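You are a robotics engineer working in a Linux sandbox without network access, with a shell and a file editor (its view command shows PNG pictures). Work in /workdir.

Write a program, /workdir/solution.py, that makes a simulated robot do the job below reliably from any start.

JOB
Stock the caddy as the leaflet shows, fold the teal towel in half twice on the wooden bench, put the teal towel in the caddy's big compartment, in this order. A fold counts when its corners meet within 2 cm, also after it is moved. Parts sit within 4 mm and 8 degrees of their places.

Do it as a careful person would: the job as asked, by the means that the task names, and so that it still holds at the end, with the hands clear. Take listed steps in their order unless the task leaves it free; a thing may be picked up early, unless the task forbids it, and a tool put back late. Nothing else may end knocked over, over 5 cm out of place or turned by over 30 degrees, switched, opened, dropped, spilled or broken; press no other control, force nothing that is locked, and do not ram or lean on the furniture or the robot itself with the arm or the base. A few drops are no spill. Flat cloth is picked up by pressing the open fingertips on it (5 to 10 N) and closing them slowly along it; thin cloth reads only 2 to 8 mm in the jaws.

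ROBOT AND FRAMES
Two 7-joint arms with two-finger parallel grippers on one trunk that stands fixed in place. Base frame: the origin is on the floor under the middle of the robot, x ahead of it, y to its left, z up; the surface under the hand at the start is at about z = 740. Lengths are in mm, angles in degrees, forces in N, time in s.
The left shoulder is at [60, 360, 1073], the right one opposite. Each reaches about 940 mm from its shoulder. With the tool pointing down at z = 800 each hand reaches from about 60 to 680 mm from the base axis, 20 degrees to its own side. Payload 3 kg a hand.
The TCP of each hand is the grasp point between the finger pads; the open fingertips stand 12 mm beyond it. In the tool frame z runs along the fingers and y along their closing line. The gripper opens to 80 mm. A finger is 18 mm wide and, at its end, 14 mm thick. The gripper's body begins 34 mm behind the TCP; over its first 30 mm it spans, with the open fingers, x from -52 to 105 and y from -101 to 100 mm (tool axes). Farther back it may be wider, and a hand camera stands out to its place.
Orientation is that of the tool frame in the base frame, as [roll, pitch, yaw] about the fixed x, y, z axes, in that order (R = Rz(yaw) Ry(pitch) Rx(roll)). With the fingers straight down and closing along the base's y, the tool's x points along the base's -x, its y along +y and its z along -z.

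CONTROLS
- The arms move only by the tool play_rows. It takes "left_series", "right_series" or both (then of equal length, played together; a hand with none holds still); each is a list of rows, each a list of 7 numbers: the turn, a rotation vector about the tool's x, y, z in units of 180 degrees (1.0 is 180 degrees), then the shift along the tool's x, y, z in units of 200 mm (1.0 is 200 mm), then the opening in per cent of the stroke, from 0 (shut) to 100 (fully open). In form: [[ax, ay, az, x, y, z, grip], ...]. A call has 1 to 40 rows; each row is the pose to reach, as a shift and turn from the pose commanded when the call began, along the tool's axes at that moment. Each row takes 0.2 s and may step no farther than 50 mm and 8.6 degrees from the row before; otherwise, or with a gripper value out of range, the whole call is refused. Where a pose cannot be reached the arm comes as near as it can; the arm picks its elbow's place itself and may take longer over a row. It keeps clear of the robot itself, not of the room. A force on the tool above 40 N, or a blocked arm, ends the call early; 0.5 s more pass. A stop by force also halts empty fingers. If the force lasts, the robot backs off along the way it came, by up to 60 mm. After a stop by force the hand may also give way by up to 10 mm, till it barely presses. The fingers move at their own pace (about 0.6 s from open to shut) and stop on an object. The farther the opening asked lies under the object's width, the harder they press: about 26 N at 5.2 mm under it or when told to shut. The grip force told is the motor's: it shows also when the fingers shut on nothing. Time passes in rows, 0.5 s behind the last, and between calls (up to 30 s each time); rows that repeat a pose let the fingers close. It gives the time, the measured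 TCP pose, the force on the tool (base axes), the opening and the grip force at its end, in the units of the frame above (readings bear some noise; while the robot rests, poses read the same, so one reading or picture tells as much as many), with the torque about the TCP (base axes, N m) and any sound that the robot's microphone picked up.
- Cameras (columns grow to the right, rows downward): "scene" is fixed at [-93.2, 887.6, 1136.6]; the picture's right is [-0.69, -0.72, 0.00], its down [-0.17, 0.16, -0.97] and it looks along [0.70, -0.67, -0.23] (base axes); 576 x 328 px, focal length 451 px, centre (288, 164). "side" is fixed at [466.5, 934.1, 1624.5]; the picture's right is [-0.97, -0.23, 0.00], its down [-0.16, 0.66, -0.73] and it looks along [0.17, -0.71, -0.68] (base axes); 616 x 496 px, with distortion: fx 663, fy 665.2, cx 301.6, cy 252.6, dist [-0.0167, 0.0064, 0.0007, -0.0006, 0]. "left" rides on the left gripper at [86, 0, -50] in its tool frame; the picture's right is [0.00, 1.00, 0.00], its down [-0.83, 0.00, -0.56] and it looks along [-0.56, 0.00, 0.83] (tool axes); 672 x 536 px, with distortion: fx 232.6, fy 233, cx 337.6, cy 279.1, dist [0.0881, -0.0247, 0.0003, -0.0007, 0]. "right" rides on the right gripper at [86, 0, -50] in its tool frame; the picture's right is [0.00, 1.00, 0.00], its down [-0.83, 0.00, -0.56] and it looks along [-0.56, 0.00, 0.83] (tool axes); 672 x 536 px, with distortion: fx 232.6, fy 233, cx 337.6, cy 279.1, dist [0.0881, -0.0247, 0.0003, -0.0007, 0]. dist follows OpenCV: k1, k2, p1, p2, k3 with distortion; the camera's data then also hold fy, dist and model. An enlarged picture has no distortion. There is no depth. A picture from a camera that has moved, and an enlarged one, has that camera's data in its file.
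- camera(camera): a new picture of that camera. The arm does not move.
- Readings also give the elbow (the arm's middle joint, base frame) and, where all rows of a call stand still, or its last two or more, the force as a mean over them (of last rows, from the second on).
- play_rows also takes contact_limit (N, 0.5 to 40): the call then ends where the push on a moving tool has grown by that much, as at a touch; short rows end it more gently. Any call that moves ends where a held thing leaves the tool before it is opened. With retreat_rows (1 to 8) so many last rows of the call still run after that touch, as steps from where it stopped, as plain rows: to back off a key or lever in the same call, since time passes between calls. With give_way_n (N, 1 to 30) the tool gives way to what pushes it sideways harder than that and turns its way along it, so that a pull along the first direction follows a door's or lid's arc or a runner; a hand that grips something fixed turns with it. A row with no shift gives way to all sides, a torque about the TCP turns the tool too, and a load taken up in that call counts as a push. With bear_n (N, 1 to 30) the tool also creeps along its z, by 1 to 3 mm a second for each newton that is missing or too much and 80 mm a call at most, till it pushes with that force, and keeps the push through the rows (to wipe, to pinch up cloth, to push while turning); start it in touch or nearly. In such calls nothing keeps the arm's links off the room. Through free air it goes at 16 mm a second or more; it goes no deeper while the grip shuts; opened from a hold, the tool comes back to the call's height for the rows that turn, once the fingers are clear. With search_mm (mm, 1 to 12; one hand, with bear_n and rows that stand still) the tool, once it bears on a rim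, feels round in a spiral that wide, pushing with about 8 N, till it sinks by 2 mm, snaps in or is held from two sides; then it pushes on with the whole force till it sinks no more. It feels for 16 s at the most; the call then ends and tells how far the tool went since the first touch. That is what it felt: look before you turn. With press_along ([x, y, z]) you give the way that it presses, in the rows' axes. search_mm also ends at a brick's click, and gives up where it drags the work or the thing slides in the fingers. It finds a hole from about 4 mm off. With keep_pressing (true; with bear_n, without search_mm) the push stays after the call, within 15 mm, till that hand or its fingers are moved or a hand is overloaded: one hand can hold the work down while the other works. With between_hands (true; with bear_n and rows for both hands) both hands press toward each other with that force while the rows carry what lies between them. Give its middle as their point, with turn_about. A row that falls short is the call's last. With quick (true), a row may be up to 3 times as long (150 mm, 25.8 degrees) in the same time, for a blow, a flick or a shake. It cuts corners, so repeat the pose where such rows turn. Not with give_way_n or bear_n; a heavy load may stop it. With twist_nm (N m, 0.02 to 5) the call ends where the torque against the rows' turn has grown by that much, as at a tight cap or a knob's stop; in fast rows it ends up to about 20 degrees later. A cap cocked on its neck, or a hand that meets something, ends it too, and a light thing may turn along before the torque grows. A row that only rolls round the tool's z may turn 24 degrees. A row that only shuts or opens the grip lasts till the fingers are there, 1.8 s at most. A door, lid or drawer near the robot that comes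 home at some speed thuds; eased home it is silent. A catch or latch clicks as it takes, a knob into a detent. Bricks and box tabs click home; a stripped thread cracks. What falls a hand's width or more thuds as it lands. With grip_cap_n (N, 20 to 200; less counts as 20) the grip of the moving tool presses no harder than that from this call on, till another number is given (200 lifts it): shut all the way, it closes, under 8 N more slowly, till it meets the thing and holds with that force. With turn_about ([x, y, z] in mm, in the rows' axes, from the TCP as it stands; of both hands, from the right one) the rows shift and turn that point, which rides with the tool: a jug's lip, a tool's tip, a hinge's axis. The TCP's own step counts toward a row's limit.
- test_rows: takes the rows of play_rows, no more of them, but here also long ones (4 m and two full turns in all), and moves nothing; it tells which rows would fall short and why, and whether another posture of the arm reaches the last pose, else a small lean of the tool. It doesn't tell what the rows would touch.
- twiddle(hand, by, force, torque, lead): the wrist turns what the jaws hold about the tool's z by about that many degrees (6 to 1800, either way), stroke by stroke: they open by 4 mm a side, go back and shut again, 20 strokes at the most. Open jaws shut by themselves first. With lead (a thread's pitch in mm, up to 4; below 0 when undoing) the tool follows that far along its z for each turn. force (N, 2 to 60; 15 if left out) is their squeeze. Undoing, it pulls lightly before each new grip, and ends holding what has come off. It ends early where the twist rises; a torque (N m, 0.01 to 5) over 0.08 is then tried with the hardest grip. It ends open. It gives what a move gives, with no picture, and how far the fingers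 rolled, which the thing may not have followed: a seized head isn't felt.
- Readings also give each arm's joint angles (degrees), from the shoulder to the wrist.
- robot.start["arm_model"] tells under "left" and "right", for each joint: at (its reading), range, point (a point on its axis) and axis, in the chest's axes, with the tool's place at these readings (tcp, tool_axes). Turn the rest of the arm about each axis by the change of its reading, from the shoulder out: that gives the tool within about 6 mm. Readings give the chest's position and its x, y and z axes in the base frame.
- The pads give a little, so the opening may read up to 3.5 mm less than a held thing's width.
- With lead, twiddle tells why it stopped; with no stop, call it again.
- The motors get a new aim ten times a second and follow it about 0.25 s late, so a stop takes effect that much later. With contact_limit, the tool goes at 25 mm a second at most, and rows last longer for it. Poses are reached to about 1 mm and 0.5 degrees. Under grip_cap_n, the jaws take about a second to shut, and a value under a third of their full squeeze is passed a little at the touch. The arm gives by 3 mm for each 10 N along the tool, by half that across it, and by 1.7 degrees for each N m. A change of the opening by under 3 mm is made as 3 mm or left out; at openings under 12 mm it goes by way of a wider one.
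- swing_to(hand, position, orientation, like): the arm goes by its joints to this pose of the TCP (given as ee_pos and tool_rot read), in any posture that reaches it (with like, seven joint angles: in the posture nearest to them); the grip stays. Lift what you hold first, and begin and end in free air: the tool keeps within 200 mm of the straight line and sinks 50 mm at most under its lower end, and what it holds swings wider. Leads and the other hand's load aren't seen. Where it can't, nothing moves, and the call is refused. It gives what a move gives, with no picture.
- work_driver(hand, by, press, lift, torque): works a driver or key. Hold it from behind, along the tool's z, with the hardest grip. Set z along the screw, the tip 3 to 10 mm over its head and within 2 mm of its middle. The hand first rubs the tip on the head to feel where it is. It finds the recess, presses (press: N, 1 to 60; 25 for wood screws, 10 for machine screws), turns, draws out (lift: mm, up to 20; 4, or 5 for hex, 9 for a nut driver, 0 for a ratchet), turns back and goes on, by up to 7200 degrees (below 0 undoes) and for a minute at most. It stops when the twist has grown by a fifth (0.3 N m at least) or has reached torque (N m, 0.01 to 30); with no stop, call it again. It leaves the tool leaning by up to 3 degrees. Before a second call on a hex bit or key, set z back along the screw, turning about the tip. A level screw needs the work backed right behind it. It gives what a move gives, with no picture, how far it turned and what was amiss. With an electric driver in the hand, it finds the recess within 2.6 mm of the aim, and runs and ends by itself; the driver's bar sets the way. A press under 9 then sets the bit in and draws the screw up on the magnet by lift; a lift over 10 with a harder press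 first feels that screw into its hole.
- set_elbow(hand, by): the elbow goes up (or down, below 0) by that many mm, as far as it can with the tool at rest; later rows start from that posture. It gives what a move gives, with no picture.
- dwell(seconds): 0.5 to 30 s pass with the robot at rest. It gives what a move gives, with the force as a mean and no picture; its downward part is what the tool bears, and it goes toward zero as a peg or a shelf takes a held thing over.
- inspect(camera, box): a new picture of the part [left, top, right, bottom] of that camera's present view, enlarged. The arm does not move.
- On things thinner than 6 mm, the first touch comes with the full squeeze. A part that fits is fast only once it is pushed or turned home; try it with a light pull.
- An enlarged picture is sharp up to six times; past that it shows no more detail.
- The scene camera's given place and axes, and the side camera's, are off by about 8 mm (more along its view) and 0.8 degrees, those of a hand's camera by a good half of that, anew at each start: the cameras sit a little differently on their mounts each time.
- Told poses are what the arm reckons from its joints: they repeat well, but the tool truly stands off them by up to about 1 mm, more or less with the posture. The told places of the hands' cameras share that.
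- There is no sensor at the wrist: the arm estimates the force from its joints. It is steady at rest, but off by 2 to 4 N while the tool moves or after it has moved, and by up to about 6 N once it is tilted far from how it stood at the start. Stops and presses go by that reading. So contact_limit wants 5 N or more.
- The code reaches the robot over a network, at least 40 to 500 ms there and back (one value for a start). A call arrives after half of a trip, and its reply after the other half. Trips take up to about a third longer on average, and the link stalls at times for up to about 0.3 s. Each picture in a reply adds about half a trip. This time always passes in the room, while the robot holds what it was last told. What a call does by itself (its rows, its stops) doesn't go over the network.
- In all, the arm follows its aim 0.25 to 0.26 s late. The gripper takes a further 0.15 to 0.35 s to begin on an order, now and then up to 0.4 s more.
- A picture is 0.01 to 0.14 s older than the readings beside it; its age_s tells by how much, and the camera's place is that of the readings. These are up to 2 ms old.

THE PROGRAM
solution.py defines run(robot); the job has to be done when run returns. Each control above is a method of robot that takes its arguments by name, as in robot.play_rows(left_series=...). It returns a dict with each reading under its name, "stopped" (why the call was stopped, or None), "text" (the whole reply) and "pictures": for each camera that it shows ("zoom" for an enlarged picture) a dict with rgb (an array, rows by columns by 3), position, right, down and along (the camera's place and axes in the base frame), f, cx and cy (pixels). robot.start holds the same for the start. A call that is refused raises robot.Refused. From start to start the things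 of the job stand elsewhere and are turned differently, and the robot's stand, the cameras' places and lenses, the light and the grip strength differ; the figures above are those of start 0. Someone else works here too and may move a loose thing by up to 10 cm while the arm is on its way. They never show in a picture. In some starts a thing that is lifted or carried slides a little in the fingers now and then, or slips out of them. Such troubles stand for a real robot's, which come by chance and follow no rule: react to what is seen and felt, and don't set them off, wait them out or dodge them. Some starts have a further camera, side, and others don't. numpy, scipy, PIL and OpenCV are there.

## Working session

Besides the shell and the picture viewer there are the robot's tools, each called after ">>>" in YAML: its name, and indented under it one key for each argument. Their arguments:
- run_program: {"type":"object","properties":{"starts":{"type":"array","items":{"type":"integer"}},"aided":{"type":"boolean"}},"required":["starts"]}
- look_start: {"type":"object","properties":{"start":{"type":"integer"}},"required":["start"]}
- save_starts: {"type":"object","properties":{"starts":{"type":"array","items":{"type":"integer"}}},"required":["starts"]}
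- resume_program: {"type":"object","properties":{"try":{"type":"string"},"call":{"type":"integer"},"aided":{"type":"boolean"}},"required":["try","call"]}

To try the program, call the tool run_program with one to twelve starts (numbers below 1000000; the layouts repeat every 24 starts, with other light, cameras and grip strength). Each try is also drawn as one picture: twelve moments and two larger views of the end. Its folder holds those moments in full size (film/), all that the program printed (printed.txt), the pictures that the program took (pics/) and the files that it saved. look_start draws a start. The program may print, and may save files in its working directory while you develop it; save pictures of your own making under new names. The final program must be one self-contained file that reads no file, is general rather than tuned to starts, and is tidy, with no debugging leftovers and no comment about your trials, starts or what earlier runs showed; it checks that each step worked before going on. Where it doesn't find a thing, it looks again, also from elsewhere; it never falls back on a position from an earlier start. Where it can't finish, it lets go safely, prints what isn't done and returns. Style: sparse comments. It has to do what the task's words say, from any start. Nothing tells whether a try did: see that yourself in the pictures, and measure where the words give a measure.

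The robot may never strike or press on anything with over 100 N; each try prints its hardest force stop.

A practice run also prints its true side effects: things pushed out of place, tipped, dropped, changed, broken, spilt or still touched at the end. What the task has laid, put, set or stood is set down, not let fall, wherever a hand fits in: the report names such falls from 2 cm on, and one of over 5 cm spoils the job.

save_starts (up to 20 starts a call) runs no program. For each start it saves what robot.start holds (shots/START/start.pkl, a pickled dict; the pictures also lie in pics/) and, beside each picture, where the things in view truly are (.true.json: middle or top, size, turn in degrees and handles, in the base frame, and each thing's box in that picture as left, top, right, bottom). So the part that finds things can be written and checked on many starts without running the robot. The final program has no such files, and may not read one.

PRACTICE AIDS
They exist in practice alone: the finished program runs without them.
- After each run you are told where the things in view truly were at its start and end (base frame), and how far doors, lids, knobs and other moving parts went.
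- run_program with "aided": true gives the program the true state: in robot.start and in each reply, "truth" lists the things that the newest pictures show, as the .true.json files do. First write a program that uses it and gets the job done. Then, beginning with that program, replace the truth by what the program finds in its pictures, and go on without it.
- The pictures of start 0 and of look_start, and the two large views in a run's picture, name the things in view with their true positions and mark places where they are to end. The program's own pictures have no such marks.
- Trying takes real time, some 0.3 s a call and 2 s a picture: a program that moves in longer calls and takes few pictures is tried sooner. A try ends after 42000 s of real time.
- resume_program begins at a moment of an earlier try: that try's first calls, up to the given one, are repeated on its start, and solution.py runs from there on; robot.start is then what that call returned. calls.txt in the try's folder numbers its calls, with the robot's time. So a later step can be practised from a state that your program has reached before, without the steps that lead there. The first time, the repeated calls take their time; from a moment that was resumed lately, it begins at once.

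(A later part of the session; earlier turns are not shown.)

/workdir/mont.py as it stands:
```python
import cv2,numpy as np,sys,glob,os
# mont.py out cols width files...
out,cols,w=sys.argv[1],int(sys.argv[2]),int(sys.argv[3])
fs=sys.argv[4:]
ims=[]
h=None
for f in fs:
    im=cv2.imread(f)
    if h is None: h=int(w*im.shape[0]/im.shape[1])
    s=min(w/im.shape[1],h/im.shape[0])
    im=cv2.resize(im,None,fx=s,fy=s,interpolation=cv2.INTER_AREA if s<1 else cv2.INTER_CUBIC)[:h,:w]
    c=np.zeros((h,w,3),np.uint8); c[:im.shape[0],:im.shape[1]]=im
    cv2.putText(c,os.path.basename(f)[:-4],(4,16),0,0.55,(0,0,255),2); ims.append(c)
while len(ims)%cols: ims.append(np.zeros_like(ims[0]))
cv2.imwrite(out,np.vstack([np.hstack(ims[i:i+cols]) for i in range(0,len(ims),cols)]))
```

```bash
cd /workdir && cat src/g_towel.py
```

```text
# ---------------------------------------------------------------- spreading the towel

FINGERTIP = 12.0
OVERHANG = 20.0
FRONT, SIDEWAYS = 180.0, -90.0


def survey(hands, room):
    """The towel's outline, from above."""
    plan = Plan(room.corner - 80, room.corner + (560, 600))
    for offset, tilt in (((180, 180), -10), ((150, 330), 0), ((230, 100), 10)):
        hands.travel(RIGHT, To(at(room.corner + offset, 1026), tool(0, tilt), OPEN), 860)
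        towel = towel_outline(hands.look(RIGHT), plan)
        if towel is not None:
            return towel
    raise Failed("the towel is not to be seen")


def lane(room):
    """The y of the spread towel's middle: clear of the bench's right edge and, as far as may be, of the caddy."""
    walls = np.vstack(room.caddy.walls())
    limit = walls[walls[:, 0] < room.corner[0] + 200, 1].min(initial=np.inf)
    return float(np.clip(limit - SIDE / 2 - 38, room.corner[1] + 150, max(room.corner[1] + 180, -410)))


def on_cloth(view, pose, opening, towel):
    """Whether the towel still lies round both fingertips."""
    teal = tealness(view.rgb)
    tip, ahead, aside = pose.p + FINGERTIP * pose.R[:, 2], unit(pose.R[:, 0] * (1, 1, 0)), pose.R[:, 1]
    offsets = [(-12, -12), (-12, 0), (-12, 12), (-12, 24), (0, 18), (0, 28), (12, 18), (12, 28), (24, 18)]
    for side in (1, -1):
        spots = [at(tip + side * max(opening / 2 + across, 0) * aside + along * ahead, BENCH_Z + 3) for across, along in offsets]
        spots = [spot for spot in spots if towel.depth(spot) > 4]
        if len(spots) < 3 or (view.sample(teal, np.array([spots])) > 0.3).mean() < 0.7:
            return False
    return True


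def drag(hands, room, towel, track, opening=76.0):
    """Presses both fingertips on the towel and slides them along a track of (xy, heading across the tips).

    Returns where the spot that was pressed lies now."""
    def poses(flip, tilt):
        turns = [tool(angle + flip, tilt) for _, angle in track]
        return [To(at(xy, BENCH_Z + 2 + abs(tilt) / 7) - FINGERTIP * R[:, 2], R) for (xy, _), R in zip(track, turns)]

    def worth(flip, tilt):
        yaws = [yaw_and_tilt(RIGHT, w.p, w.R)[0] for w in poses(flip, tilt)]
        if np.abs(np.diff(yaws) - np.diff([angle for _, angle in track])).max() > 90:
            return -99
        return min(10, *[merit(RIGHT, w.p, w.R, opening, cloud) for w in poses(flip, tilt)]) - abs(tilt) / 8 - abs(yaws[0]) / 90

    cloud = room.cloud()
    ways = sorted([(worth(flip, tilt), flip, tilt) for flip in (0, 180) for tilt in (0, 12, -12, 24, -24)], reverse=True)
    for score, flip, tilt in ways[:4]:
        first, *rest = poses(flip, tilt)
        above = To(first.p + 90 * UP, first.R, opening)
        if score > -4 and hands.can(RIGHT, route(RIGHT, hands.now(RIGHT), above, CLEAR_Z) + [first] + rest):
            break
    else:
        note("NO DRAG", ways[:3])
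        return track[0][0]
    hands.travel(RIGHT, above)
    hands.go(RIGHT, To(first.p + 6 * UP), step=22)
    press = dict(bear_n=7, press_along=[float(v) for v in -first.R[2]])
    hands.go(RIGHT, To(), To(), To(), **press)
    now = hands.now(RIGHT)
    pressed = on_cloth(hands.look(RIGHT), now, opening, towel)
    note("drag", score, yaw_and_tilt(RIGHT, first.p, first.R), [np.r_[xy - room.corner, a] for xy, a in (track[0], track[-1])], "z", now.p[2], pressed)
    if pressed:
        hands.go(RIGHT, *[To(at(w.p, now.p[2]), w.R) for w in rest], step=18, turn=6, **press)
    hands.rise(RIGHT, 830)
    return track[-1 if pressed else 0][0]


@dataclass
class Hold:
    """Where to press the towel; the rest of it lies toward `trail` and reaches so far."""
    spot: np.ndarray
    trail: float
    reach: float
    opening: float = 76.0

    def firm(self, towel, room):
        tips = [self.spot + side * (self.opening / 2 + 5) * toward(self.trail + 90) for side in (1, -1)]
        return all(towel.depth(tip) > 9 and (tip > room.corner + 12).all() for tip in tips)

    def creases(self, towel, within):
        return int((np.linalg.norm(towel.creases - self.spot, axis=1) < within).sum())

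    def edge(self):
        return min((SIDEWAYS, FRONT), key=lambda edge: abs(wrap(edge - self.trail)))


def comb(hands, room, towel, hold, edge):
    """Turns the towel, slides it till all but the pressed spot hangs over an edge of the bench, and draws it back."""
    turn, radius = wrap(edge - hold.trail), np.clip(dist(hold.spot, towel.middle), 50, 105)
    way = int(edge == SIDEWAYS)
    line = np.array([min(room.corner[0] + 205, 750), lane(room)])

    def inside(far):
        return np.where(np.arange(2) == way, room.corner + far, line), hold.trail + turn

    start = hold.spot + radius * toward(hold.trail)
    end = inside(np.clip((start - room.corner)[way] - 60, 30, 105))[0]
    shares = np.linspace(0, 1, 2 + int(abs(turn) / 30))
    track = [(start + (end - start) * k - radius * toward(hold.trail + turn * k), hold.trail + turn * k) for k in shares]
    back = min(hold.reach + 14, 305 if way else 815 - room.corner[0])
    return drag(hands, room, towel, track + [inside(29), inside(29), inside(back)], hold.opening)


def holds_on(towel):
    """Holds at the outline's corners and along it, each with the doubt that it is at the cloth's own hem."""
    for corner in towel.corners():
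        for inset, opening in ((58, 66), (56, 50), (52, 34), (46, 20)):
            doubt = max(1.5 - corner["score"], 0) * 8 + (66 - opening) / 3
            yield doubt, Hold(corner["tip"] + inset * corner["inward"], heading(corner["inward"]), 412 - inset, opening)
    for index in range(0, len(towel.points), 10):
        middle, way, bend = fit_line(towel.run(index, -50, 50))
        yield min(bend * 3, 20) + min(fit_line(towel.run(index, -130, 130))[2], 20), Hold(
            middle + 42 * leftward(way), heading(leftward(way)), SIDE - 20)


def comb_flaws(hands, room, towel, square, last):
    """Combs the towel from its smoothest corner or edge, though not from where it was held last."""
    flaws = np.vstack([square.bare, towel.creases, towel.middle]).mean(0) - towel.middle

    def cost(doubt, hold):
        lee = unit(flaws) @ toward(hold.trail) * (towel.area > 0.45 * SPREAD ** 2)
        again = sum(dist(hold.spot, spot) < 50 for spot in last)
        return doubt + hold.creases(towel, 30 + hold.opening / 2.5) * 0.7 + wrap(hold.edge() - hold.trail) ** 2 / 500 - 12 * lee + 45 * again

    holds = [(cost(doubt, hold), hold) for doubt, hold in holds_on(towel) if hold.firm(towel, room)]
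    score, hold = min(holds, key=lambda h: h[0], default=(0, Hold(towel.middle, SIDEWAYS, 200, 40)))
    note("hold", score, hold.reach, hold.opening)
    return comb(hands, room, towel, hold, hold.edge())


def comb_square(hands, room, towel, square, last):
    """Combs the towel from a far edge over the front of the bench, so that it ends square to it."""
    holds = [Hold(square.toward(side, SIDE / 2 - 45), square.yaw + side + 180, SIDE - 42) for side in (0, 90, -90)]
    holds = [hold for hold in holds if hold.firm(towel, room) and hold.creases(towel, 130) < 25]
    if not holds:
        return comb_flaws(hands, room, towel, square, last)
    hold = min(holds, key=lambda h: abs(wrap(FRONT - h.trail)) + 3 * h.creases(towel, 130) + 60 * sum(dist(h.spot, s) < 50 for s in last))
    return comb(hands, room, towel, hold, FRONT)


class Spreading:
    """Lays the towel flat, step by step, with its near hem a little over the bench's edge."""

    def __init__(self):
        self.last, self.clean = [], False

    def step(self, hands, room, towel):
        """Makes the next move; once none is needed, returns the near hem's corners, by hand."""
        square = Square(towel, room.corner)
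        corners = {hand: square.toward(angle, SPREAD / 2 ** 0.5) for hand, angle in ((LEFT, 135), (RIGHT, -135))}
        over = room.corner[0] - np.array([corners[LEFT][0], corners[RIGHT][0]])
        self.clean |= all(towel.depth(c + 16 * unit(square.middle - c)) > 0 for c in corners.values()) and over.max() < 15
        note("towel", square.middle - room.corner, square.yaw, "area", towel.area / SPREAD ** 2 * 100, "filled", square.filled * 100, "creases", len(towel.creases), over, self.clean)
        if square.filled < 0.86 or towel.area < 0.6 * SPREAD ** 2:
            self.last, self.clean = [comb_flaws(hands, room, towel, square, self.last)], False
        elif (not self.clean or square.filled < 0.95 or len(towel.creases) > 40 or abs(square.yaw) > 6
              or abs(square.middle[1] - lane(room)) > 30 or over.min() < -60):
            self.last, self.clean = [comb_square(hands, room, towel, square, self.last)], False
        elif np.abs(over - OVERHANG).max() > 6:
            spot, way = square.toward(180, 50), over.mean() - OVERHANG
            drag(hands, room, towel, [(spot, 0), (spot + (way + 2 * np.sign(way), 0), -square.yaw)])
        else:
            return corners
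        return None


# ---------------------------------------------------------------- folding

HEM_HOLD = {LEFT: tool(90, -30), RIGHT: tool(-90, -20)}
HEM_POSTURE = {LEFT: [110, 57, -58, 105, 100, 20, 70], RIGHT: [-8, -6, -15, 152, 76, 30, -6]}
PARKED_POSTURE = {LEFT: [-20, 0, 0, 130, 0, 60, -20], RIGHT: [20, 0, 0, 130, 0, 60, 20]}
SIDES = ((LEFT, 1), (RIGHT, -1))
CORNER_INSET, LEAN, HEM_Z = 22.0, 42.0, 744.0
# how far the lower fingertip stands off the bench's edge, its height, and the opening
SCOOP = ((32, 707, 80), (6, 707, 80), (6, 716, 80), (6, 724, 72), (5, 731, 62), (5, 736, 52), (4, 739, 42),
         (3, 741, 32), (2, 742, 22), (1, 743, 12), *[(0, HEM_Z, 0)] * 4)


def holding_hem(hold, xy, z, lean=LEAN, way=0.0, grip=0.0, back=0.0):
    """The pose with the lower fingertip at a point, closing across a hem and leaning toward the cloth, which lies toward `way`."""
    R = about("z", way) @ about("y", -lean) @ hold
    middle = at(xy, z) + grip / 2 * R[:, 1] * np.sign(R[2, 1])
    return To(middle - (FINGERTIP + 9 * abs(hold[2, 0]) + back) * R[:, 2], R, grip)


def before_hem(hold, spot, way=0.0):
    return holding_hem(hold, spot - 60 * toward(way), 870, 35, way, OPEN, 20)


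def lies_as_before(hands, hand, room, towel):
    view, now = hands.look(hand), hands.now(hand)
    for box in finger_boxes(OPEN):
        view.cover(now.p + (box[:3] + CUBE * (box[3:] + 3)) @ now.R.T)
    grid = Plan(towel.points.min(0) - 40, towel.points.max(0) + 40, 8).xy.reshape(-1, 2)
    depth, spots = np.array([towel.depth(p) for p in grid]), np.insert(grid, 2, BENCH_Z + 6, axis=1)
    telling = (grid > room.corner + 10).all(1) & (abs(abs(depth) - 24) < 12) & view.shows(spots) & (view.sample(view.clear, spots[None])[0] > 0)
    agrees = (view.sample(tealness(view.rgb), spots[None])[0] > 0.3) == (depth > 0)
    note("as before", hand, telling.sum(), agrees[telling].mean() * 100)
    return agrees[telling].sum() >= 0.7 * telling.sum()


def scoop(hands, room, towel, holds, spots, way):
    """Brings a finger up under a hem that stands over the bench's edge and closes on both its faces; tells whether it holds."""
    def poses(*steps):
        return {h: [holding_hem(holds[h], spots[h] - off * toward(way), z, LEAN, way, grip) for off, z, grip in steps] for h in spots}

    if not all(lies_as_before(hands, hand, room, towel) for hand in spots):
        return False
    stop = hands.move(poses((50, 740, OPEN))) or hands.move(poses(*SCOOP), step=14)
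    note("held", [hands.width(h) for h in spots], *[hands.read[h + "_ft_force"] for h in spots])
    if stop or not holding_cloth(hands, *spots):
        hands.move(poses((2, 742, 20), (5, 738, 40), (12, 730, 60), (30, 730, 70), (55, 745, OPEN)), step=10)
        hands.move({h: [before_hem(holds[h], spots[h], way)] for h in spots})
        return False
    return True


def holding_cloth(hands, *which):
    return all(0.8 < hands.width(hand) < 25 for hand in which)


def abreast(spots, z, lean=LEAN, grip=0.0):
    return {h: holding_hem(HEM_HOLD[h], spots[h], z, lean, 0, grip) for h in SHOULDER}


def together(hands, *ways, **options):
    return hands.move({h: [way[h] for way in ways] for h in SHOULDER}, **options)


def lower_hem(hands, room, middle):
    """Where the corners of the trailing hem lie on the bench, by hand; None if they are not seen."""
    plan = Plan((room.corner[0] - 50, middle - 220), (room.corner[0] + 125, middle + 220))
    corners = {}
    for hand, side in SIDES:
        part = towel_outline(hands.look(hand), plan)
        if part is None:
            return None
        guess = part.points[(part.points @ (-1, side)).argmax()]
        corner = part.corner_near(guess, 15)
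        corners[hand] = guess if corner is None else corner
    note("hem", [c - room.corner for c in corners.values()])
    lies_well = abs(dist(*corners.values()) - SIDE) < 14 and all(c[0] > room.corner[0] - 8 for c in corners.values())
    return corners if lies_well else None


def fold_once(hands, room, towel, corners):
    """Takes the near hem by both corners, trails the towel onto the bench and lays the hem back on the other."""
    edge = room.corner[0]
    spots = {h: np.array([edge + 1, corners[h][1] - side * (CORNER_INSET + 1.5)]) for h, side in SIDES}
    middle, half = (spots[LEFT][1] + spots[RIGHT][1]) / 2, SIDE / 2 - CORNER_INSET

    def both(x, z, lean, grip=0.0):
        way = abreast({h: (edge + x, middle + side * half) for h, side in SIDES}, z, lean, grip)
        return way if slack(LEFT, way[LEFT].p, way[LEFT].R) > 5 else both(x - 3, z, lean, grip)

    def trail(height):
        stop = together(hands, both(0, 1030, 22), both(-35, 1030, 22), both(-35, height, 22), step=30)
        if stop or together(hands, both(50, height, 28), both(168, 880, 42), both(145, 850, 30), step=20):
            return None
        return lower_hem(hands, room, middle)

    def lay_back(hem):
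        along = unit(hem[LEFT] - hem[RIGHT])
        inward = -leftward(along)
        ends = {h: (hem[LEFT] + hem[RIGHT]) / 2 + side * half * along + (spots[h][0] - corners[h][0] + 6) * inward for h, side in SIDES}
        note("ends", *[e - room.corner for e in ends.values()])

        def short_of(far, z, lean=LEAN, grip=0.0):
            return abreast({h: ends[h] + far * inward for h in ends}, z, lean, grip)

        together(hands, short_of(55, 815, 34), short_of(16, 780, 40), short_of(0, 757), step=15)
        together(hands, *[short_of(0, z, LEAN, grip) for z, grip in ((759, 14), (761, 24), (760, 34), (758, 34))])
        together(hands, short_of(-30, 760, LEAN, 34), short_of(-45, 790, LEAN, 34), short_of(-70, 900, 30, 34), step=14)

    for hand in (RIGHT, LEFT):
        hands.swing(hand, before_hem(HEM_HOLD[hand], spots[hand]), HEM_POSTURE[hand])
    if scoop(hands, room, towel, HEM_HOLD, spots, 0):
        together(hands, both(0, 790, 36), both(0, 900, 28), step=30)
        for height in (1006, 1011, 1002):
            hem = trail(height) if holding_cloth(hands, LEFT, RIGHT) else None
            if hem is not None and holding_cloth(hands, LEFT, RIGHT):
                lay_back(hem)
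                break
        else:
            together(hands, both(150, 900, 30), both(150, 765, 30), *[both(150, 765, 30, 30)] * 3, both(0, 900, 30, 30), step=20)
    hands.go(LEFT, To(hands.p(LEFT) + (-40, 60, 90)))
    hands.swing(LEFT, PARKED[LEFT], PARKED_POSTURE[LEFT])


def lined_up(hands, room, towel, box, size, anchor, place):
    """Whether the folded towel lies square to the bench with the middle of one side at a place; if not, slides it there."""
    way = place - box.point(*anchor)
    note("box", box.middle - room.corner, box.yaw, box.size, box.filled * 100, "way", way)
    if abs(box.yaw) < 2.5 and abs(way @ anchor) < 4 and dist(way, 0) < 15:
        return True
    spot = box.point(*anchor) - about("z", box.yaw)[:2, :2] @ (size * anchor / 2)
    drag(hands, room, towel, [(spot, box.yaw), (np.array(place) - size * anchor / 2 + unit(way), 0)])
    return False


def fold_again(hands, room, towel, box, size):
    """Takes the strip's right end, which stands over the bench's edge, and carries it over to the left end."""
    hold, left_end = tool(-90), box.point(-0.12, 1)
    start = np.array([box.point(-0.12, -1)[0], room.corner[1] + 1])
    end = left_end - (start[1] - left_end[1] + size[1] + 15) * toward(box.yaw + 90)

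    def arc_at(share, z, lean):
        return holding_hem(hold, start + (end - start) * share, z, lean, 90)

    hands.go(RIGHT, before_hem(hold, start, 90))
    if scoop(hands, room, towel, {RIGHT: hold}, {RIGHT: start}, 90):
        hands.go(RIGHT, arc_at(0.03, 775, 38), arc_at(0.2, 830, 25), arc_at(0.5, 855, 0), arc_at(0.72, 835, -15), step=20)
        hands.go(RIGHT, arc_at(0.92, 790, -18), arc_at(1, 757, -18), step=15)
        hands.set_grip(RIGHT, 56)
        hands.go(RIGHT, To(hands.p(RIGHT) + (0, 10, 50)), step=15)
    hands.rise(RIGHT, 950)


# ---------------------------------------------------------------- putting the towel away

PACKET_HOLDS = [(LEFT, tool(-90, tilt), [75, 40, -17, 100, -45, 18, 10]) for tilt in (0, 15)]
PACKET_HOLDS += [(LEFT, tool(90, tilt), HEM_POSTURE[LEFT]) for tilt in (-20, -35)]
PACKET_HOLDS += [(RIGHT, tool(-90, tilt), HEM_POSTURE[RIGHT]) for tilt in (0, -20, -35)]
PACKET_OPENING, PACKET_INSET = 36.0, 38.0


def stowings(hand, hold, room):
    """Ways to lay the hanging towel into the big compartment, with their merits, the best first."""
    middle, cloud, found = room.caddy.compartment(), room.cloud(), []
    for way in room.caddy.yaw + np.add.outer((0, 90, 180, 270), (0, 12, -12)).ravel():
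        for lean in (8, 20, 32):
            for z in (768, 783, 798, 813):
                path = [holding_hem(hold, middle + far * toward(way) + 30 * toward(way + 90), height, tilt, way)
                        for far, height, tilt in ((55, 910, lean + 8), (20, (865 + z) / 2, lean + 4), (-40 + (z - 768) / 3, z, lean))]
                score = min(10, *[merit(hand, w.p, w.R, PACKET_OPENING, cloud) for w in path])
                found += [(score - (z - 768) / 8 - abs(lean - 20) / 12 - abs(wrap(4 * (way - room.caddy.yaw))) / 32, path)] * int(score > 1)
                if score > 8 or score < -50:
                    break
    return sorted(found, key=lambda f: -f[0])


def carryings(hand, start, end):
    """Routes over the stocked caddy; in some the hand stands upright while it turns."""
    for height in (1085, 1050):
        yield route(hand, start, end, height)
        a, b = (To(at(start.p + (end.p - start.p) * share, height), tool(yaw_and_tilt(hand, w.p, w.R)[0]))
                for share, w in ((0.3, start), (0.6, end)))
        yield route(hand, start, a, height) + route(hand, a, b, height) + route(hand, b, end, height)


def way_into_caddy(hands, room, spot):
    """Readies a hand before the towel's edge; returns the hand, its hold, and the paths that lift, carry and lay."""
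    options = []
    for hand, hold, like in PACKET_HOLDS:
        taking = holding_hem(hold, spot, HEM_Z)
        ease, ways = posture(hand, taking.p, taking.R)[0], stowings(hand, hold, room)
        note("option", hand, hold[:, 0], ease, [w[0] for w in ways[:4]])
        if ease > 1 and ways:
            options.append((ways[0][0] + min(ease, 8) / 4 - 2 * abs(hold[2, 0]), hand, hold, like, ways))
    for _, hand, hold, like, ways in sorted(options, key=lambda o: -o[0]):
        make_way(hands, hand)
        hands.swing(hand, before_hem(hold, spot), like)
        taking = [holding_hem(hold, spot - (off, 0), z, grip=grip) for off, z, grip in (*SCOOP[:2], SCOOP[-1])]
        lifting = [holding_hem(hold, spot + (5, 0), 800, 32), holding_hem(hold, spot + (25, 0), 925, 15)]
        for score, laying in ways[:6] * hands.can(hand, taking + lifting):
            for k, carrying in enumerate(carryings(hand, lifting[-1], laying[0])):
                if hands.can(hand, taking + lifting + carrying + laying):
                    note("stow", hand, hold[:, 0], score, k, laying[-1].p, heading(laying[0].p - laying[-1].p))
                    return hand, hold, lifting, carrying, laying[1:]
        hands.swing(hand, PARKED[hand], PARKED_POSTURE[hand])
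    raise Failed("no way to lay the towel into the caddy")


def put_away(hands, room, towel, box):
    """Takes the folded towel near its four corners and lays it into the big compartment; tells whether it got there."""
    spot = np.array([room.corner[0] + 1, box.point(-1, 1)[1] - PACKET_INSET])
    room.caddy = find_caddy(hands, RIGHT, room.caddy.xy)
    hand, hold, lifting, carrying, laying = way_into_caddy(hands, room, spot)
    carried = scoop(hands, room, towel, {hand: hold}, {hand: spot}, 0) and not hands.go(hand, *lifting, step=25) and holding_cloth(hands, hand)
    if carried:
        hands.look(hand)
        hands.go(hand, *carrying, step=25, turn=5)
        seen, clarity = room.caddy.fitted(hands.look(hand))
        note("over caddy", seen.xy - room.caddy.xy, clarity * 10, hands.width(hand))
        hands.go(hand, *laying, step=12)
        hands.look(hand)
    hands.set_grip(hand, PACKET_OPENING)
    hands.go(hand, To(hands.p(hand) - 30 * hands.R(hand)[:, 2]), step=10)
    hands.rise(hand, 1000)
    hands.swing(hand, PARKED[hand], PARKED_POSTURE[hand])
    return carried


def fold_and_stow(hands, room):
    """Looks at the towel and makes the move that its shape calls for, till it is carried to the caddy."""
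    spreading, made, sizes = Spreading(), 0, {}
    for _ in range(45):
        make_way(hands, RIGHT)
        towel = survey(hands, room)
        box = Box(towel)
        folds = box.folds() if box.folds() <= made else 0
        size = sizes.setdefault(folds, box.size)
        if folds == 0:
            corners = spreading.step(hands, room, towel)
            if corners is not None:
                note("SPREAD")
                fold_once(hands, room, towel, corners)
                made, sizes = 1, {}
                note("FOLD1")
        elif folds == 1:
            if lined_up(hands, room, towel, box, size, (0, 1), room.corner + (115, size[1] - OVERHANG - 2)):
                fold_again(hands, room, towel, box, size)
                made, sizes = 2, {1: size}
                note("FOLD2")
        elif lined_up(hands, room, towel, box, size, (1, 0), (room.corner[0] + size[0] - OVERHANG - 2, lane(room) + 45)):
            if put_away(hands, room, towel, box):
                return
    raise Failed("the towel does not fold neatly")


def check_towel(hands, room):
    middle = room.caddy.compartment()
    hands.travel(LEFT, viewpoint(LEFT, at(middle, FLOOR_Z), 300, 0, -25, 1000), 1000)
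    view = hands.look(LEFT)
    plan = Plan(middle - 260, middle + 260, 2.0)
    line = plan.outline(plan.draw(view, tealness(view.rgb), FLOOR_Z + 10) > 0.4)
    if line is None:
        raise Failed("it is not to be seen there")
    inside = (line - middle) @ about("z", room.caddy.yaw)[:2, :2]
    note("in compartment", inside.min(0), inside.max(0), Box(Outline(line)).size, Outline(line).area / SPREAD ** 2 * 100)
    if np.abs(inside).max() > 118:
        raise Failed("it reaches over the wall")
```

```bash
cd /workdir && cat src/c_outline.py off.py vw.py tl.py; ls
```

```text
# ---------------------------------------------------------------- the towel's outline

SIDE, SPREAD = 291.5, 295.0


def resample(line, step=2.0):
    closed = np.vstack([line, line[:1]])
    closed = ndimage.gaussian_filter1d(closed[:-1].astype(float), 1.5, axis=0, mode="wrap")
    closed = np.vstack([closed, closed[:1]])
    s = np.r_[0, np.cumsum(np.linalg.norm(np.diff(closed, axis=0), axis=1))]
    t = np.arange(0, s[-1], step)
    return np.column_stack([np.interp(t, s, closed[:, 0]), np.interp(t, s, closed[:, 1])])


def fit_line(points):
    middle = points.mean(0)
    way = np.linalg.svd(points - middle, full_matrices=False)[2][0]
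    way = way if way @ (points[-1] - points[0]) > 0 else -way
    return middle, way, float(np.abs((points - middle) @ leftward(way)).max())


def crossing(p, u, q, v):
    return p + u * ((q - p) @ leftward(v)) / (u @ leftward(v))


class Outline:
    """The towel's outline on the bench, counterclockwise, a point every 2 mm."""

    def __init__(self, line):
        self.points = resample(line)
        self.area = float(cv2.contourArea(self.points.astype(np.float32)))
        m = cv2.moments(self.points.astype(np.float32))
        self.middle = np.array([m["m10"], m["m01"]]) / max(m["m00"], 1e-6)

    def run(self, index, start, end):
        """The points from `start` to `end` mm along the outline, counted from a point."""
        steps = np.arange(start // 2, end // 2, 1 if end > start else -1).astype(int)
        return self.points[(index + steps) % len(self.points)]

    def depth(self, p):
        return cv2.pointPolygonTest(self.points.astype(np.float32), (float(p[0]), float(p[1])), True)

    def straight(self, index, side):
        """How far an edge runs on from a corner without a kink."""
        length = 40
        while length < 320:
            if fit_line(self.run(index, side * 6, side * (length + 10)))[2] > 3 + 0.035 * length:
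                break
            if fit_line(self.run(index, side * (length - 30), side * (length + 10)))[2] > 3.5:
                break
            length += 6
        return length

    def corners(self):
        """Sharp corners between straight edges, the likeliest true corner first."""
        p = self.points
        ahead, behind = np.roll(p, -9, 0) - p, p - np.roll(p, 9, 0)
        bend = np.degrees(np.arctan2(behind[:, 0] * ahead[:, 1] - behind[:, 1] * ahead[:, 0], (ahead * behind).sum(1)))
        found = []
        for i in np.flatnonzero((bend > 50) & (bend == ndimage.maximum_filter1d(bend, 17, mode="wrap"))):
            (pa, ua, ra), (pb, ub, rb) = fit_line(self.run(i, 6, 36)), fit_line(self.run(i, -6, -36))
            angle = np.degrees(np.arccos(np.clip(ua @ ub, -1, 1)))
            if not 35 < angle < 135:
                continue
            tip = crossing(pa, ua, pb, ub)
            edges = {side: self.straight(i, side) for side in (1, -1)}
            doubt = abs(angle - 85) / 15 + dist(tip, p[i]) / 3 + (ra + rb) / 2
            score = (min(max(edges.values()), 120) + min(min(edges.values()), 120)) / 50 - doubt
            found.append(dict(index=i, tip=tip, inward=unit(ua + ub), angle=angle, edges=edges, score=score))
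        return sorted(found, key=lambda c: -c["score"])

    def corner_near(self, xy, within=25):
        tips = [c["tip"] for c in self.corners() if dist(c["tip"], xy) < within]
        return min(tips, key=lambda tip: dist(tip, xy), default=None)


class Square:
    """The spread towel's shape, laid on as much of an outline as it fits."""

    def __init__(self, outline, bench):
        points = outline.points[(outline.points > bench + 6).all(1)]

        def gaps(x):
            return np.abs((points - x[:2]) @ about("z", x[2])[:2, :2]).max(1) - SPREAD / 2

        def guesses(angle):
            axes = about("z", angle)[:2, :2]
            middles = np.array([(points @ axes).min(0) + SPREAD / 2, (points @ axes).max(0) - SPREAD / 2])
            return [np.r_[axes @ (u, v), angle] for u in middles[:, 0] for v in middles[:, 1]]

        def support(x):
            gap = gaps(x)
            return np.exp(-(gap / 4) ** 2).sum() - (gap > 8).sum()

        x = max((x for angle in range(-45, 45) for x in guesses(angle)), key=support)
        x = least_squares(gaps, x, loss="cauchy", f_scale=2).x
        self.middle, self.yaw = x[:2], x[2]
        grid = np.mgrid[-1:1:29j, -1:1:29j].reshape(2, -1).T * (SPREAD / 2 - 5) @ about("z", self.yaw)[:2, :2].T + self.middle
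        grid = grid[(grid > bench + 6).all(1)]
        self.bare = grid[[outline.depth(p) < 0 for p in grid]]
        self.filled = 1 - len(self.bare) / max(len(grid), 1)

    def toward(self, angle, far):
        return self.middle + far * toward(self.yaw + angle)


class Box:
    """The rectangle round a folded towel; its size counts along the axes nearest to x and y."""

    def __init__(self, outline):
        self.yaw = wrap(4 * cv2.minAreaRect(outline.points.astype(np.float32))[2]) / 4
        axes = about("z", self.yaw)[:2, :2]
        low, high = np.percentile(outline.points @ axes, (3, 97), axis=0)
        self.middle, self.size = axes @ (low + high) / 2, high - low
        self.filled = outline.area / self.size.prod()

    def point(self, ahead, left):
        return self.middle + about("z", self.yaw)[:2, :2] @ (self.size * (ahead, left) / 2)

    def folds(self):
        """How many neat folds give this shape; 0 for any other shape."""
        if self.filled < 0.88 or not 136 < self.size[0] < 168:
            return 0
        return 1 if 278 < self.size[1] < 312 else 2 if 136 < self.size[1] < 170 else 0


def towel_outline(view, plan):
    mask = plan.draw(view, tealness(view.rgb), BENCH_Z + 2) > 0.4
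    line = plan.outline(cv2.morphologyEx(mask.astype(np.uint8), cv2.MORPH_OPEN, np.ones((3, 3), np.uint8)))
    if line is None or cv2.contourArea(line.astype(np.float32)) < 4000:
        return None
    outline = Outline(line)
    inner = ndimage.binary_erosion(ndimage.binary_closing(mask, iterations=4), iterations=7).astype(np.float32)
    light = np.log(plan.draw(view, view.rgb[..., :2].sum(2, np.float32), BENCH_Z + 2) + 10) * inner
    fine, broad = (cv2.GaussianBlur(light, (0, 0), r) / (cv2.GaussianBlur(inner, (0, 0), r) + 1e-6) for r in (3, 11))
    outline.creases = plan.xy[::10, ::10][((np.abs(fine - broad) > 0.04) & (inner > 0))[::10, ::10]]
    return outline
exec(open('/workdir/vw.py').read())
from tl import truth
import pickle,os
np.set_printoptions(precision=2,suppress=True,linewidth=170)
def cal(run,hand='left'):
    f=f'runs/{run}/cal_{hand}.pkl'
    if not os.path.exists(f):
        s=int(run.split('start')[1])%24; T=truth(s); c=Caddy(T['grey caddy']['centre'],T['grey caddy']['yaw'])
        fs=sorted(glob.glob(f'runs/{run}/pics/*_{hand}.png'))[2:6]
        m,c,miss=find_mount([load(x) for x in fs],c); pickle.dump((m,c.xy,c.yaw),open(f,'wb'))
    m,xy,yaw=pickle.load(open(f,'rb')); return m,Caddy(xy,yaw)
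def tcp(v):
    A=np.array([[0,1,0],[-0.83,0,-0.56],[-0.56,0,0.83]],float).T; A=Rotation.from_matrix(A).as_matrix()
    R=v.told_axes@A.T; return To(v.told_at-R@CAMERA_AT,R)
def edge_off(v,p,n,span=2.5):
    t=np.arange(-span,span+.01,.05); prof=v.sample(cv2.GaussianBlur(v.rgb.astype(np.float32),(0,0),.6),(p+t[:,None]*n)[None])[0]
    g=ndimage.gaussian_filter1d(np.linalg.norm(np.gradient(prof,axis=0),axis=1),5); return t[g.argmax()]
def zoom(v,c,r,lines=(),size=500):
    Z=size/(2*r); M=np.array([[Z,0,-(c[0]-r)*Z],[0,Z,-(c[1]-r)*Z]]); im=cv2.warpAffine(v.rgb[:,:,::-1].copy(),M,(size,size),flags=cv2.INTER_CUBIC)
    for l in lines:
        for q in (v.project(l)-c+r)*Z:
            if np.abs(q).max()<5000: cv2.circle(im,tuple(np.round(q*8).astype(int)),9,(255,0,255),-1,cv2.LINE_AA,3)
    return im
import glob,json,re,sys
exec("".join(open(f).read() for f in sorted(glob.glob('/workdir/src/*.py'))))
def load(png,mount=None):
    d=json.load(open(png[:-4]+'.json')); d['rgb']=cv2.imread(png)[:,:,::-1]; return View(d,mount)
def grid(ims,cols,out='pics/a.jpg'):
    ims=list(ims)
    while len(ims)%cols: ims.append(np.zeros_like(ims[0]))
    cv2.imwrite(out,np.vstack([np.hstack(ims[i:i+cols]) for i in range(0,len(ims),cols)]),[cv2.IMWRITE_JPEG_QUALITY,90])
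def topdown(v,c,r,pitch=1.0,z=742):
    pl=Plan(np.array(c[:2])-r,np.array(c[:2])+r,pitch); im=pl.draw(v,v.rgb,z)[:,:,::-1].copy()
    return im,(lambda p:tuple(int(round(x)) for x in ((np.array(p[:2])-pl.low)/pitch)[::-1]))
import json,glob,pickle,sys
import numpy as np
def truth(s):
    th={}
    for f in sorted(glob.glob(f'shots/{s}/pics/*.true.json')):
        for t in json.load(open(f))['things']:
            th.setdefault(t['name'],t)
    return th
if __name__=='__main__':
  for s in range(24):
    d=pickle.load(open(f'shots/{s}/start.pkl','rb'))
    print('==',s,list(d['pictures']),d['left_ee_pos'],d['left_tool_rot'],d['right_ee_pos'],d['right_tool_rot'],d['chest position'], 'scene',d['pictures']['scene']['position'], d['pictures']['left']['rgb'].shape, d['pictures']['left']['f'])
    for n,t in sorted(truth(s).items()):
        print('   ',n,{k:v for k,v in t.items() if k not in('name','box','corners','foot_top_z')})
__pycache__
base.py
build.sh
cal040.pkl
dev.py
geo.pkl
ik.py
last.sh
lib4.py
lq1.py
lq2.py
lq3.py
lq4.py
lq5.py
lq6.py
lq7.py
mk.sh
mont.py
mounts.py
off.py
p1.py
p2.py
p3.py
p4.py
p5.py
pics
q.py
q1.py
q10.py
q11.py
q12.py
q13.py
q14.py
q15.py
q16.py
q17.py
q18.py
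q19.py
q2.py
q3.py
q4.py
q5.py
q6.py
q7.py
q8.py
q9.py
q_flat.py
runs
setway.py
shots
show.sh
sift_mount.py
sim
solution.py
src
src_044
src_046
src_050
start0
sv.py
t_a.py
t_b.py
t_be.py
t_c2.py
t_c3.py
t_c4.py
t_cad.py
t_cal.py
t_cit.py
t_col.py
t_f1.py
t_f2.py
t_f3.py
t_g.py
t_geo.py
t_h.py
t_h1.py
t_h2.py
t_h3.py
t_h4.py
t_hue.py
t_ik.py
t_ik2.py
t_ik3.py
t_ik4.py
t_ik5.py
t_j1.py
t_j2.py
t_j3.py
t_j4.py
t_j5.py
t_lay.py
t_o2.py
t_out.py
t_p1.py
t_p2.py
t_parts.py
t_plan.py
t_plan2.py
t_r.py
t_rim.py
t_sc.py
t_sq.py
t_st.py
tb.sh
tl.py
tl2.py
tprobe.py
vw.py
```

```bash
cd /workdir && ls runs/051_start47 runs/051_start47/pics | head -60; cat runs/051_start47/log.txt | cut -c1-170 | head -50; cat runs/051_start47/printed.txt | tail -30 | cut -c1-300
```

```text
runs/051_start47:
calls.txt
film
film.png
jaws035.pkl
log.txt
pics
printed.txt
solution.py

runs/051_start47/pics:
000_left.json
000_left.png
000_right.json
000_right.png
000_scene.json
000_scene.png
000_side.json
000_side.png
002_right.json
002_right.png
003_left.json
003_left.png
007_right.json
007_right.png
010_right.json
010_right.png
012_right.json
012_right.png
015_right.json
015_right.png
019_left.json
019_left.png
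022_left.json
022_left.png
024_left.json
024_left.png
027_left.json
027_left.png
031_left.json
031_left.png
036_left.json
036_left.png
041_left.json
041_left.png
045_left.json
045_left.png
050_left.json
050_left.png
054_left.json
054_left.png
058_left.json
058_left.png
062_left.json
062_left.png
066_left.json
066_left.png
  3   1.4 caddy votes 5.7
 12  17.7 marks 28
 12  17.7 mount [2.1,3.3,5,0.3,-0.6,-0.4] 16.0
 21  38.6 marks 28
 21  38.6 mount [-4.7,-4.3,-0.8,-0.4,0.1,-0.5] 19.4
 24  46.2 spotted purple 27.8
 24  46.2 spotted blue 29.2
 24  46.2 spotted red 34.2
 24  46.2 spotted orange 28.2
 24  46.2 spotted pink 22.7
 24  46.2 spotted yellow 33.1
 24  46.2 spotted green 32.3
 24  46.2 outlooks [6.8,7,7.1] pull 0
 26  46.2 transfer left red 9.8 refused 0 grasp [0.7,-28] place [-61.2,62] 10.0
 28  53.1 lower [580,286,748] 26.5
 28  53.1 before grasp [575,285,758] [-0,1.2,0] clarity 27.0 like 10.0
 31  59.2 holds 12.2 [1,-0.2,0.3]
 33  59.2 hover [-61.2,62.2] early 10.0 merit 9.8
 35  66.3 follow [-9.3,-0.3,9] swing -7.4 clar 16.3
 35  66.3   TRUE tilt 4 err prior [-13.5,0.3,-14.1] fit [-17.6,0,-13.5] 7.5
 35  66.3 caddy [-1.6,-1.1] -0.1 aim [-0.6,0.7,0.7] 60.0 miss [-6,10.6,-31.8]
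 36  66.3 hover [-61.4,54.9] early 0.0 merit 11.6
 37  69.4 stopped stopped in row 1 (left hand): the held thing left the tool; the commanded pose is now the measured one
 39  73.4 caddy votes 5.0
 42  78.6 spotted purple 29.7
 42  78.6 spotted blue 29.4
 42  78.6 spotted red 0
 42  78.6 spotted orange 29.0
 42  78.6 spotted pink 30.8
 42  78.6 spotted yellow 32.7
 42  78.6 spotted green 32.9
 45  83.9 spotted purple 29.1
 45  83.9 spotted blue 29.0
 45  83.9 spotted red 0
 45  83.9 spotted orange 30.7
 45  83.9 spotted pink 28.5
 45  83.9 spotted yellow 26.5
 45  83.9 spotted green 33.0
 48  91.3 spotted purple 28.6
 48  91.3 spotted blue 29.7
 48  91.3 spotted red 0
 48  91.3 spotted orange 29.7
 48  91.3 spotted pink 28.2
 48  91.3 spotted yellow 33.3
 48  91.3 spotted green 27.7
 51  98.7 spotted purple 28.6
 51  98.7 spotted blue 33.0
 51  98.7 spotted red 22.5
 51  98.7 spotted orange 31.6
 51  98.7 spotted pink 30.3
Not done: the caddy is not stocked; the towel is not folded and put away (no way to bring the red brush to its socket).
```

```bash
cd /workdir && echo 29; grep -n "in place\|STOCKED\|verify" runs/051_start29/log.txt | cut -c1-120 | head -24; echo 44; tail -32 runs/051_start44/log.txt | cut -c1-150; echo 40; tail -22 runs/051_start40/log.txt | cut -c1-170
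```

```text
29
26: 48  92.8 verify [-0.6,-0.3,-0.2]
27: 53 101.7 in place? red [0.5,0,0] 23.4 7.9
28: 53 101.7 STOCKED red [41.3,48.9,-14.2,63.2,12,64.3,-5.2]
40: 67 124.5 verify [0.4,-0.4,-0.1]
41: 72 132.7 in place? yellow [0.4,-0.5,0] 21.0 5.0
42: 72 132.7 STOCKED yellow [48.5,42.1,-18.9,76.2,14.4,58.8,-7.3]
55: 86 156.3 verify [-0,0.5,0.7]
56: 91 165.1 in place? green [0.5,0.1,0] 23.7 4.8
57: 91 165.1 STOCKED green [52.9,44.9,-22.8,71.2,17.2,67.3,-7.5]
77:126 224.1 verify [0.2,0.9,0.9]
78:131 231.8 in place? blue [2.5,-0.5,0] 11.3 -0.7
94:152 271.7 verify [0.4,-0.5,-0]
95:157 279.3 in place? blue [2.2,-1,0] 11.5 -3.0
111:178 321.3 verify [0.3,0.5,-0.6]
112:183 329.1 in place? blue [0,-0.5,0] 11.5 -4.0
128:204 368.9 verify [0.1,0.4,0.4]
129:209 376.1 in place? blue [0.8,-1.8,0] 11.5 -1.1
145:230 415.1 verify [0.8,-0.5,-0.7]
146:235 422.6 in place? blue [0.1,5.1,0] 10.9 0.7
44
107 184.6 holds 22.2 [-0.1,0.2,2.8]
109 184.6 hover [9.7,15.1] early 0.0 merit 13.6
111 191.0 follow [0,0,0] swing 0.0 clar 28.2
111 191.0   TRUE tilt 1 err prior [2.6,1.7,0.6] fit [2.6,1.7,0.6] 0.1
111 191.0 caddy [-0.1,-0.7] -0.1 aim [0,0,-0.5] 49.4 miss [-0.9,-0.7,-25.2]
113 197.6 sunk 39.9 of 40.0 [-0.6,-0.3,1] [35.9,56.1,-11.9,69.5,0.3,43.5,39.9]
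114 197.6 follow [0,-0,0] swing 0.0 clar 33.4
114 197.6   TRUE tilt 1 err prior [2.3,1.5,0.4] fit [2.3,1.5,0.4] 0.1
114 197.6 verify [0.2,-0.6,-0.1]
119 205.6 in place? orange [-1.2,0.1,0] 16.2 4.0
119 205.6 STOCKED orange [27.4,47.4,-1.7,61.8,1.1,75.8,-0.5]
121 205.6 transfer left purple 10.6 refused 0 grasp [-141,0] place [10.6,0] 10.0
123 211.8 before grasp [783,401,744] [0.2,0.7,0] clarity 21.8 like 9.6
126 216.8 MISSED 0.0 [-0.2,-0,0.5]
131 226.1 caddy votes 5.3
134 231.5 spotted purple 28.2
134 231.5 spotted pink 23.5
135 231.5 test left hand would fall short: row 9, 10 (row 9: joint 7 at its end (1 is at the shoulder); short by 2.0 mm and 38.0 degree
137 231.5 transfer left purple 10.6 refused 1 grasp [-48.1,0] place [10.6,0] 10.0
139 237.5 before grasp [821,440,744] [-1.1,0.7,0] clarity 20.4 like 8.6
142 242.2 holds 42.9 [-0.9,-0.2,-0.6]
144 242.2 hover [19.6,0] early 10.0 merit 10.3
146 248.4 follow [0,0,0] swing 0.0 clar 30.6
146 248.4   TRUE tilt 0 err prior [1.7,2.2,-0.4] fit [1.7,2.2,-0.4] 0.1
146 248.4 caddy [-0.4,-0.4] -0.2 aim [0.1,0.2,-0.2] 52.2 miss [-2.5,-1.7,-29.5]
148 251.9 sunk 7.6 of 7.0 [0.8,-1,3.8] [30.1,49.6,-5.6,85.5,6,45.1,42.1]
149 251.9 follow [0,0,0] swing 0.0 clar 33.1
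149 251.9   TRUE tilt 0 err prior [1.7,2.1,-0.2] fit [1.7,2.1,-0.2] 0.1
149 251.9 verify [0.5,-0.5,-0.2]
154 259.6 in place? purple [1.4,-0.8,0] 19.1 10.0
154 259.6 STOCKED purple [24.4,41.5,1.4,71.3,-0.6,82.3,-0.2]
155 261.4 GAPS [81,81,86,157,210,237]
40
150 252.0 hover [19.1,30.1] early 0.0 merit 11.9
152 258.8 follow [0,0,0] swing 0.0 clar 40.5
152 258.8   TRUE tilt 0 err prior [-1.3,-2.8,0.3] fit [-1.3,-2.8,0.3] 0.2
152 258.8 caddy [1.9,-3.2] 0.8 aim [-0.5,-0.3,0.6] 68.6 miss [0.2,-0,-27.8]
154 263.5 sunk 17.0 of 17.0 [2,-0.1,-1.1] [36.6,69.4,-24.4,65.6,45.3,21.9,-24.3]
155 263.5 follow [0,0,0] swing 0.0 clar 34.3
155 263.5   TRUE tilt 0 err prior [-0.6,-2.8,0.8] fit [-0.6,-2.8,0.8] 0.2
155 263.5 verify [0.4,-0.1,0.6]
160 270.9 in place? pink [0.5,0.5,0] 20.0 9.8
160 270.9 STOCKED pink [40.9,49.8,-35.2,67.4,28,70.7,-12.5]
162 270.9 transfer right purple 6.7 refused 0 grasp [138,42] place [52.4,42] 10.0
164 278.2 test left hand would fall short: row 9, 10 (row 9: joint 7 at its end (1 is at the shoulder); short by 6.0 mm and 31.0 degree
166 278.2 transfer left purple 13.9 refused 1 grasp [-153,0] place [65.8,0] 0.0
168 284.5 before grasp [784,249,744] [-1.3,1.5,0] clarity 21.0 like 8.2
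171 290.0 holds 42.9 [-0.2,-0.6,-0.5]
173 290.0 test left hand would fall short: row 11, 12, 13, 14, 15 (row 11: joint 1, 7 at its end (1 is at the shoulder); short by 2.0 m
174 290.0 test left hand would fall short: row 12, 13, 14, 15, 16 (row 12: joint 1, 7 at its end (1 is at the shoulder); short by 2.0 m
175 290.0 hover [-240,0] early 0.0 merit 11.4
177 296.4 follow [0,0,0] swing 0.0 clar 32.4
177 296.4   TRUE tilt 0 err prior [0.9,1.3,-0.6] fit [0.9,1.3,-0.6] 0.1
179 300.6 sunk 0.2 of 4 [-1.7,-0.5,4] [164,-90,-100,83,-89,80,-174]
183 307.3 GAPS [51,71,93,133,181,221]
```

```bash
cd /workdir && python3 mont.py pics/a.jpg 3 672 runs/051_start47/pics/031_left.png runs/051_start47/pics/036_left.png runs/051_start47/pics/041_left.png runs/051_start47/pics/054_left.png runs/051_start29/pics/$(ls runs/051_start29/pics | grep png | awk -F_ '$1>130' | head -40 | sed -n 7p) runs/051_start44/pics/$(ls runs/051_start44/pics | grep png | tail -5 | head -1); ls runs/051_start29/pics | grep png | tr '\n' ' '; ls runs/051_start44/pics | grep png | tail -8 | tr '\n' ' '
```

```text
000_left.png 000_right.png 000_scene.png 000_side.png 002_right.png 003_left.png 007_right.png 010_right.png 012_right.png 015_right.png 019_left.png 022_left.png 024_left.png 027_left.png 031_left.png 035_left.png 044_left.png 049_left.png 054_left.png 058_left.png 062_left.png 068_left.png 073_left.png 078_left.png 082_left.png 085_left.png 091_left.png 096_left.png 101_left.png 105_left.png 108_left.png 114_left.png 123_left.png 128_left.png 131_left.png 143_right.png 148_right.png 151_right.png 154_right.png 160_right.png 164_left.png 167_left.png 173_right.png 177_right.png 180_right.png 183_right.png 189_right.png 193_left.png 196_left.png 202_right.png 206_right.png 209_right.png 212_right.png 218_right.png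 221_left.png 225_left.png 230_right.png 235_right.png 238_right.png 241_right.png 246_right.png 250_left.png 253_left.png 259_right.png 263_right.png 266_right.png 269_right.png 274_right.png 278_left.png 281_left.png 149_left.png 159_left.png 162_left.png 167_left.png 172_left.png 175_left.png 179_left.png 184_left.png 
```

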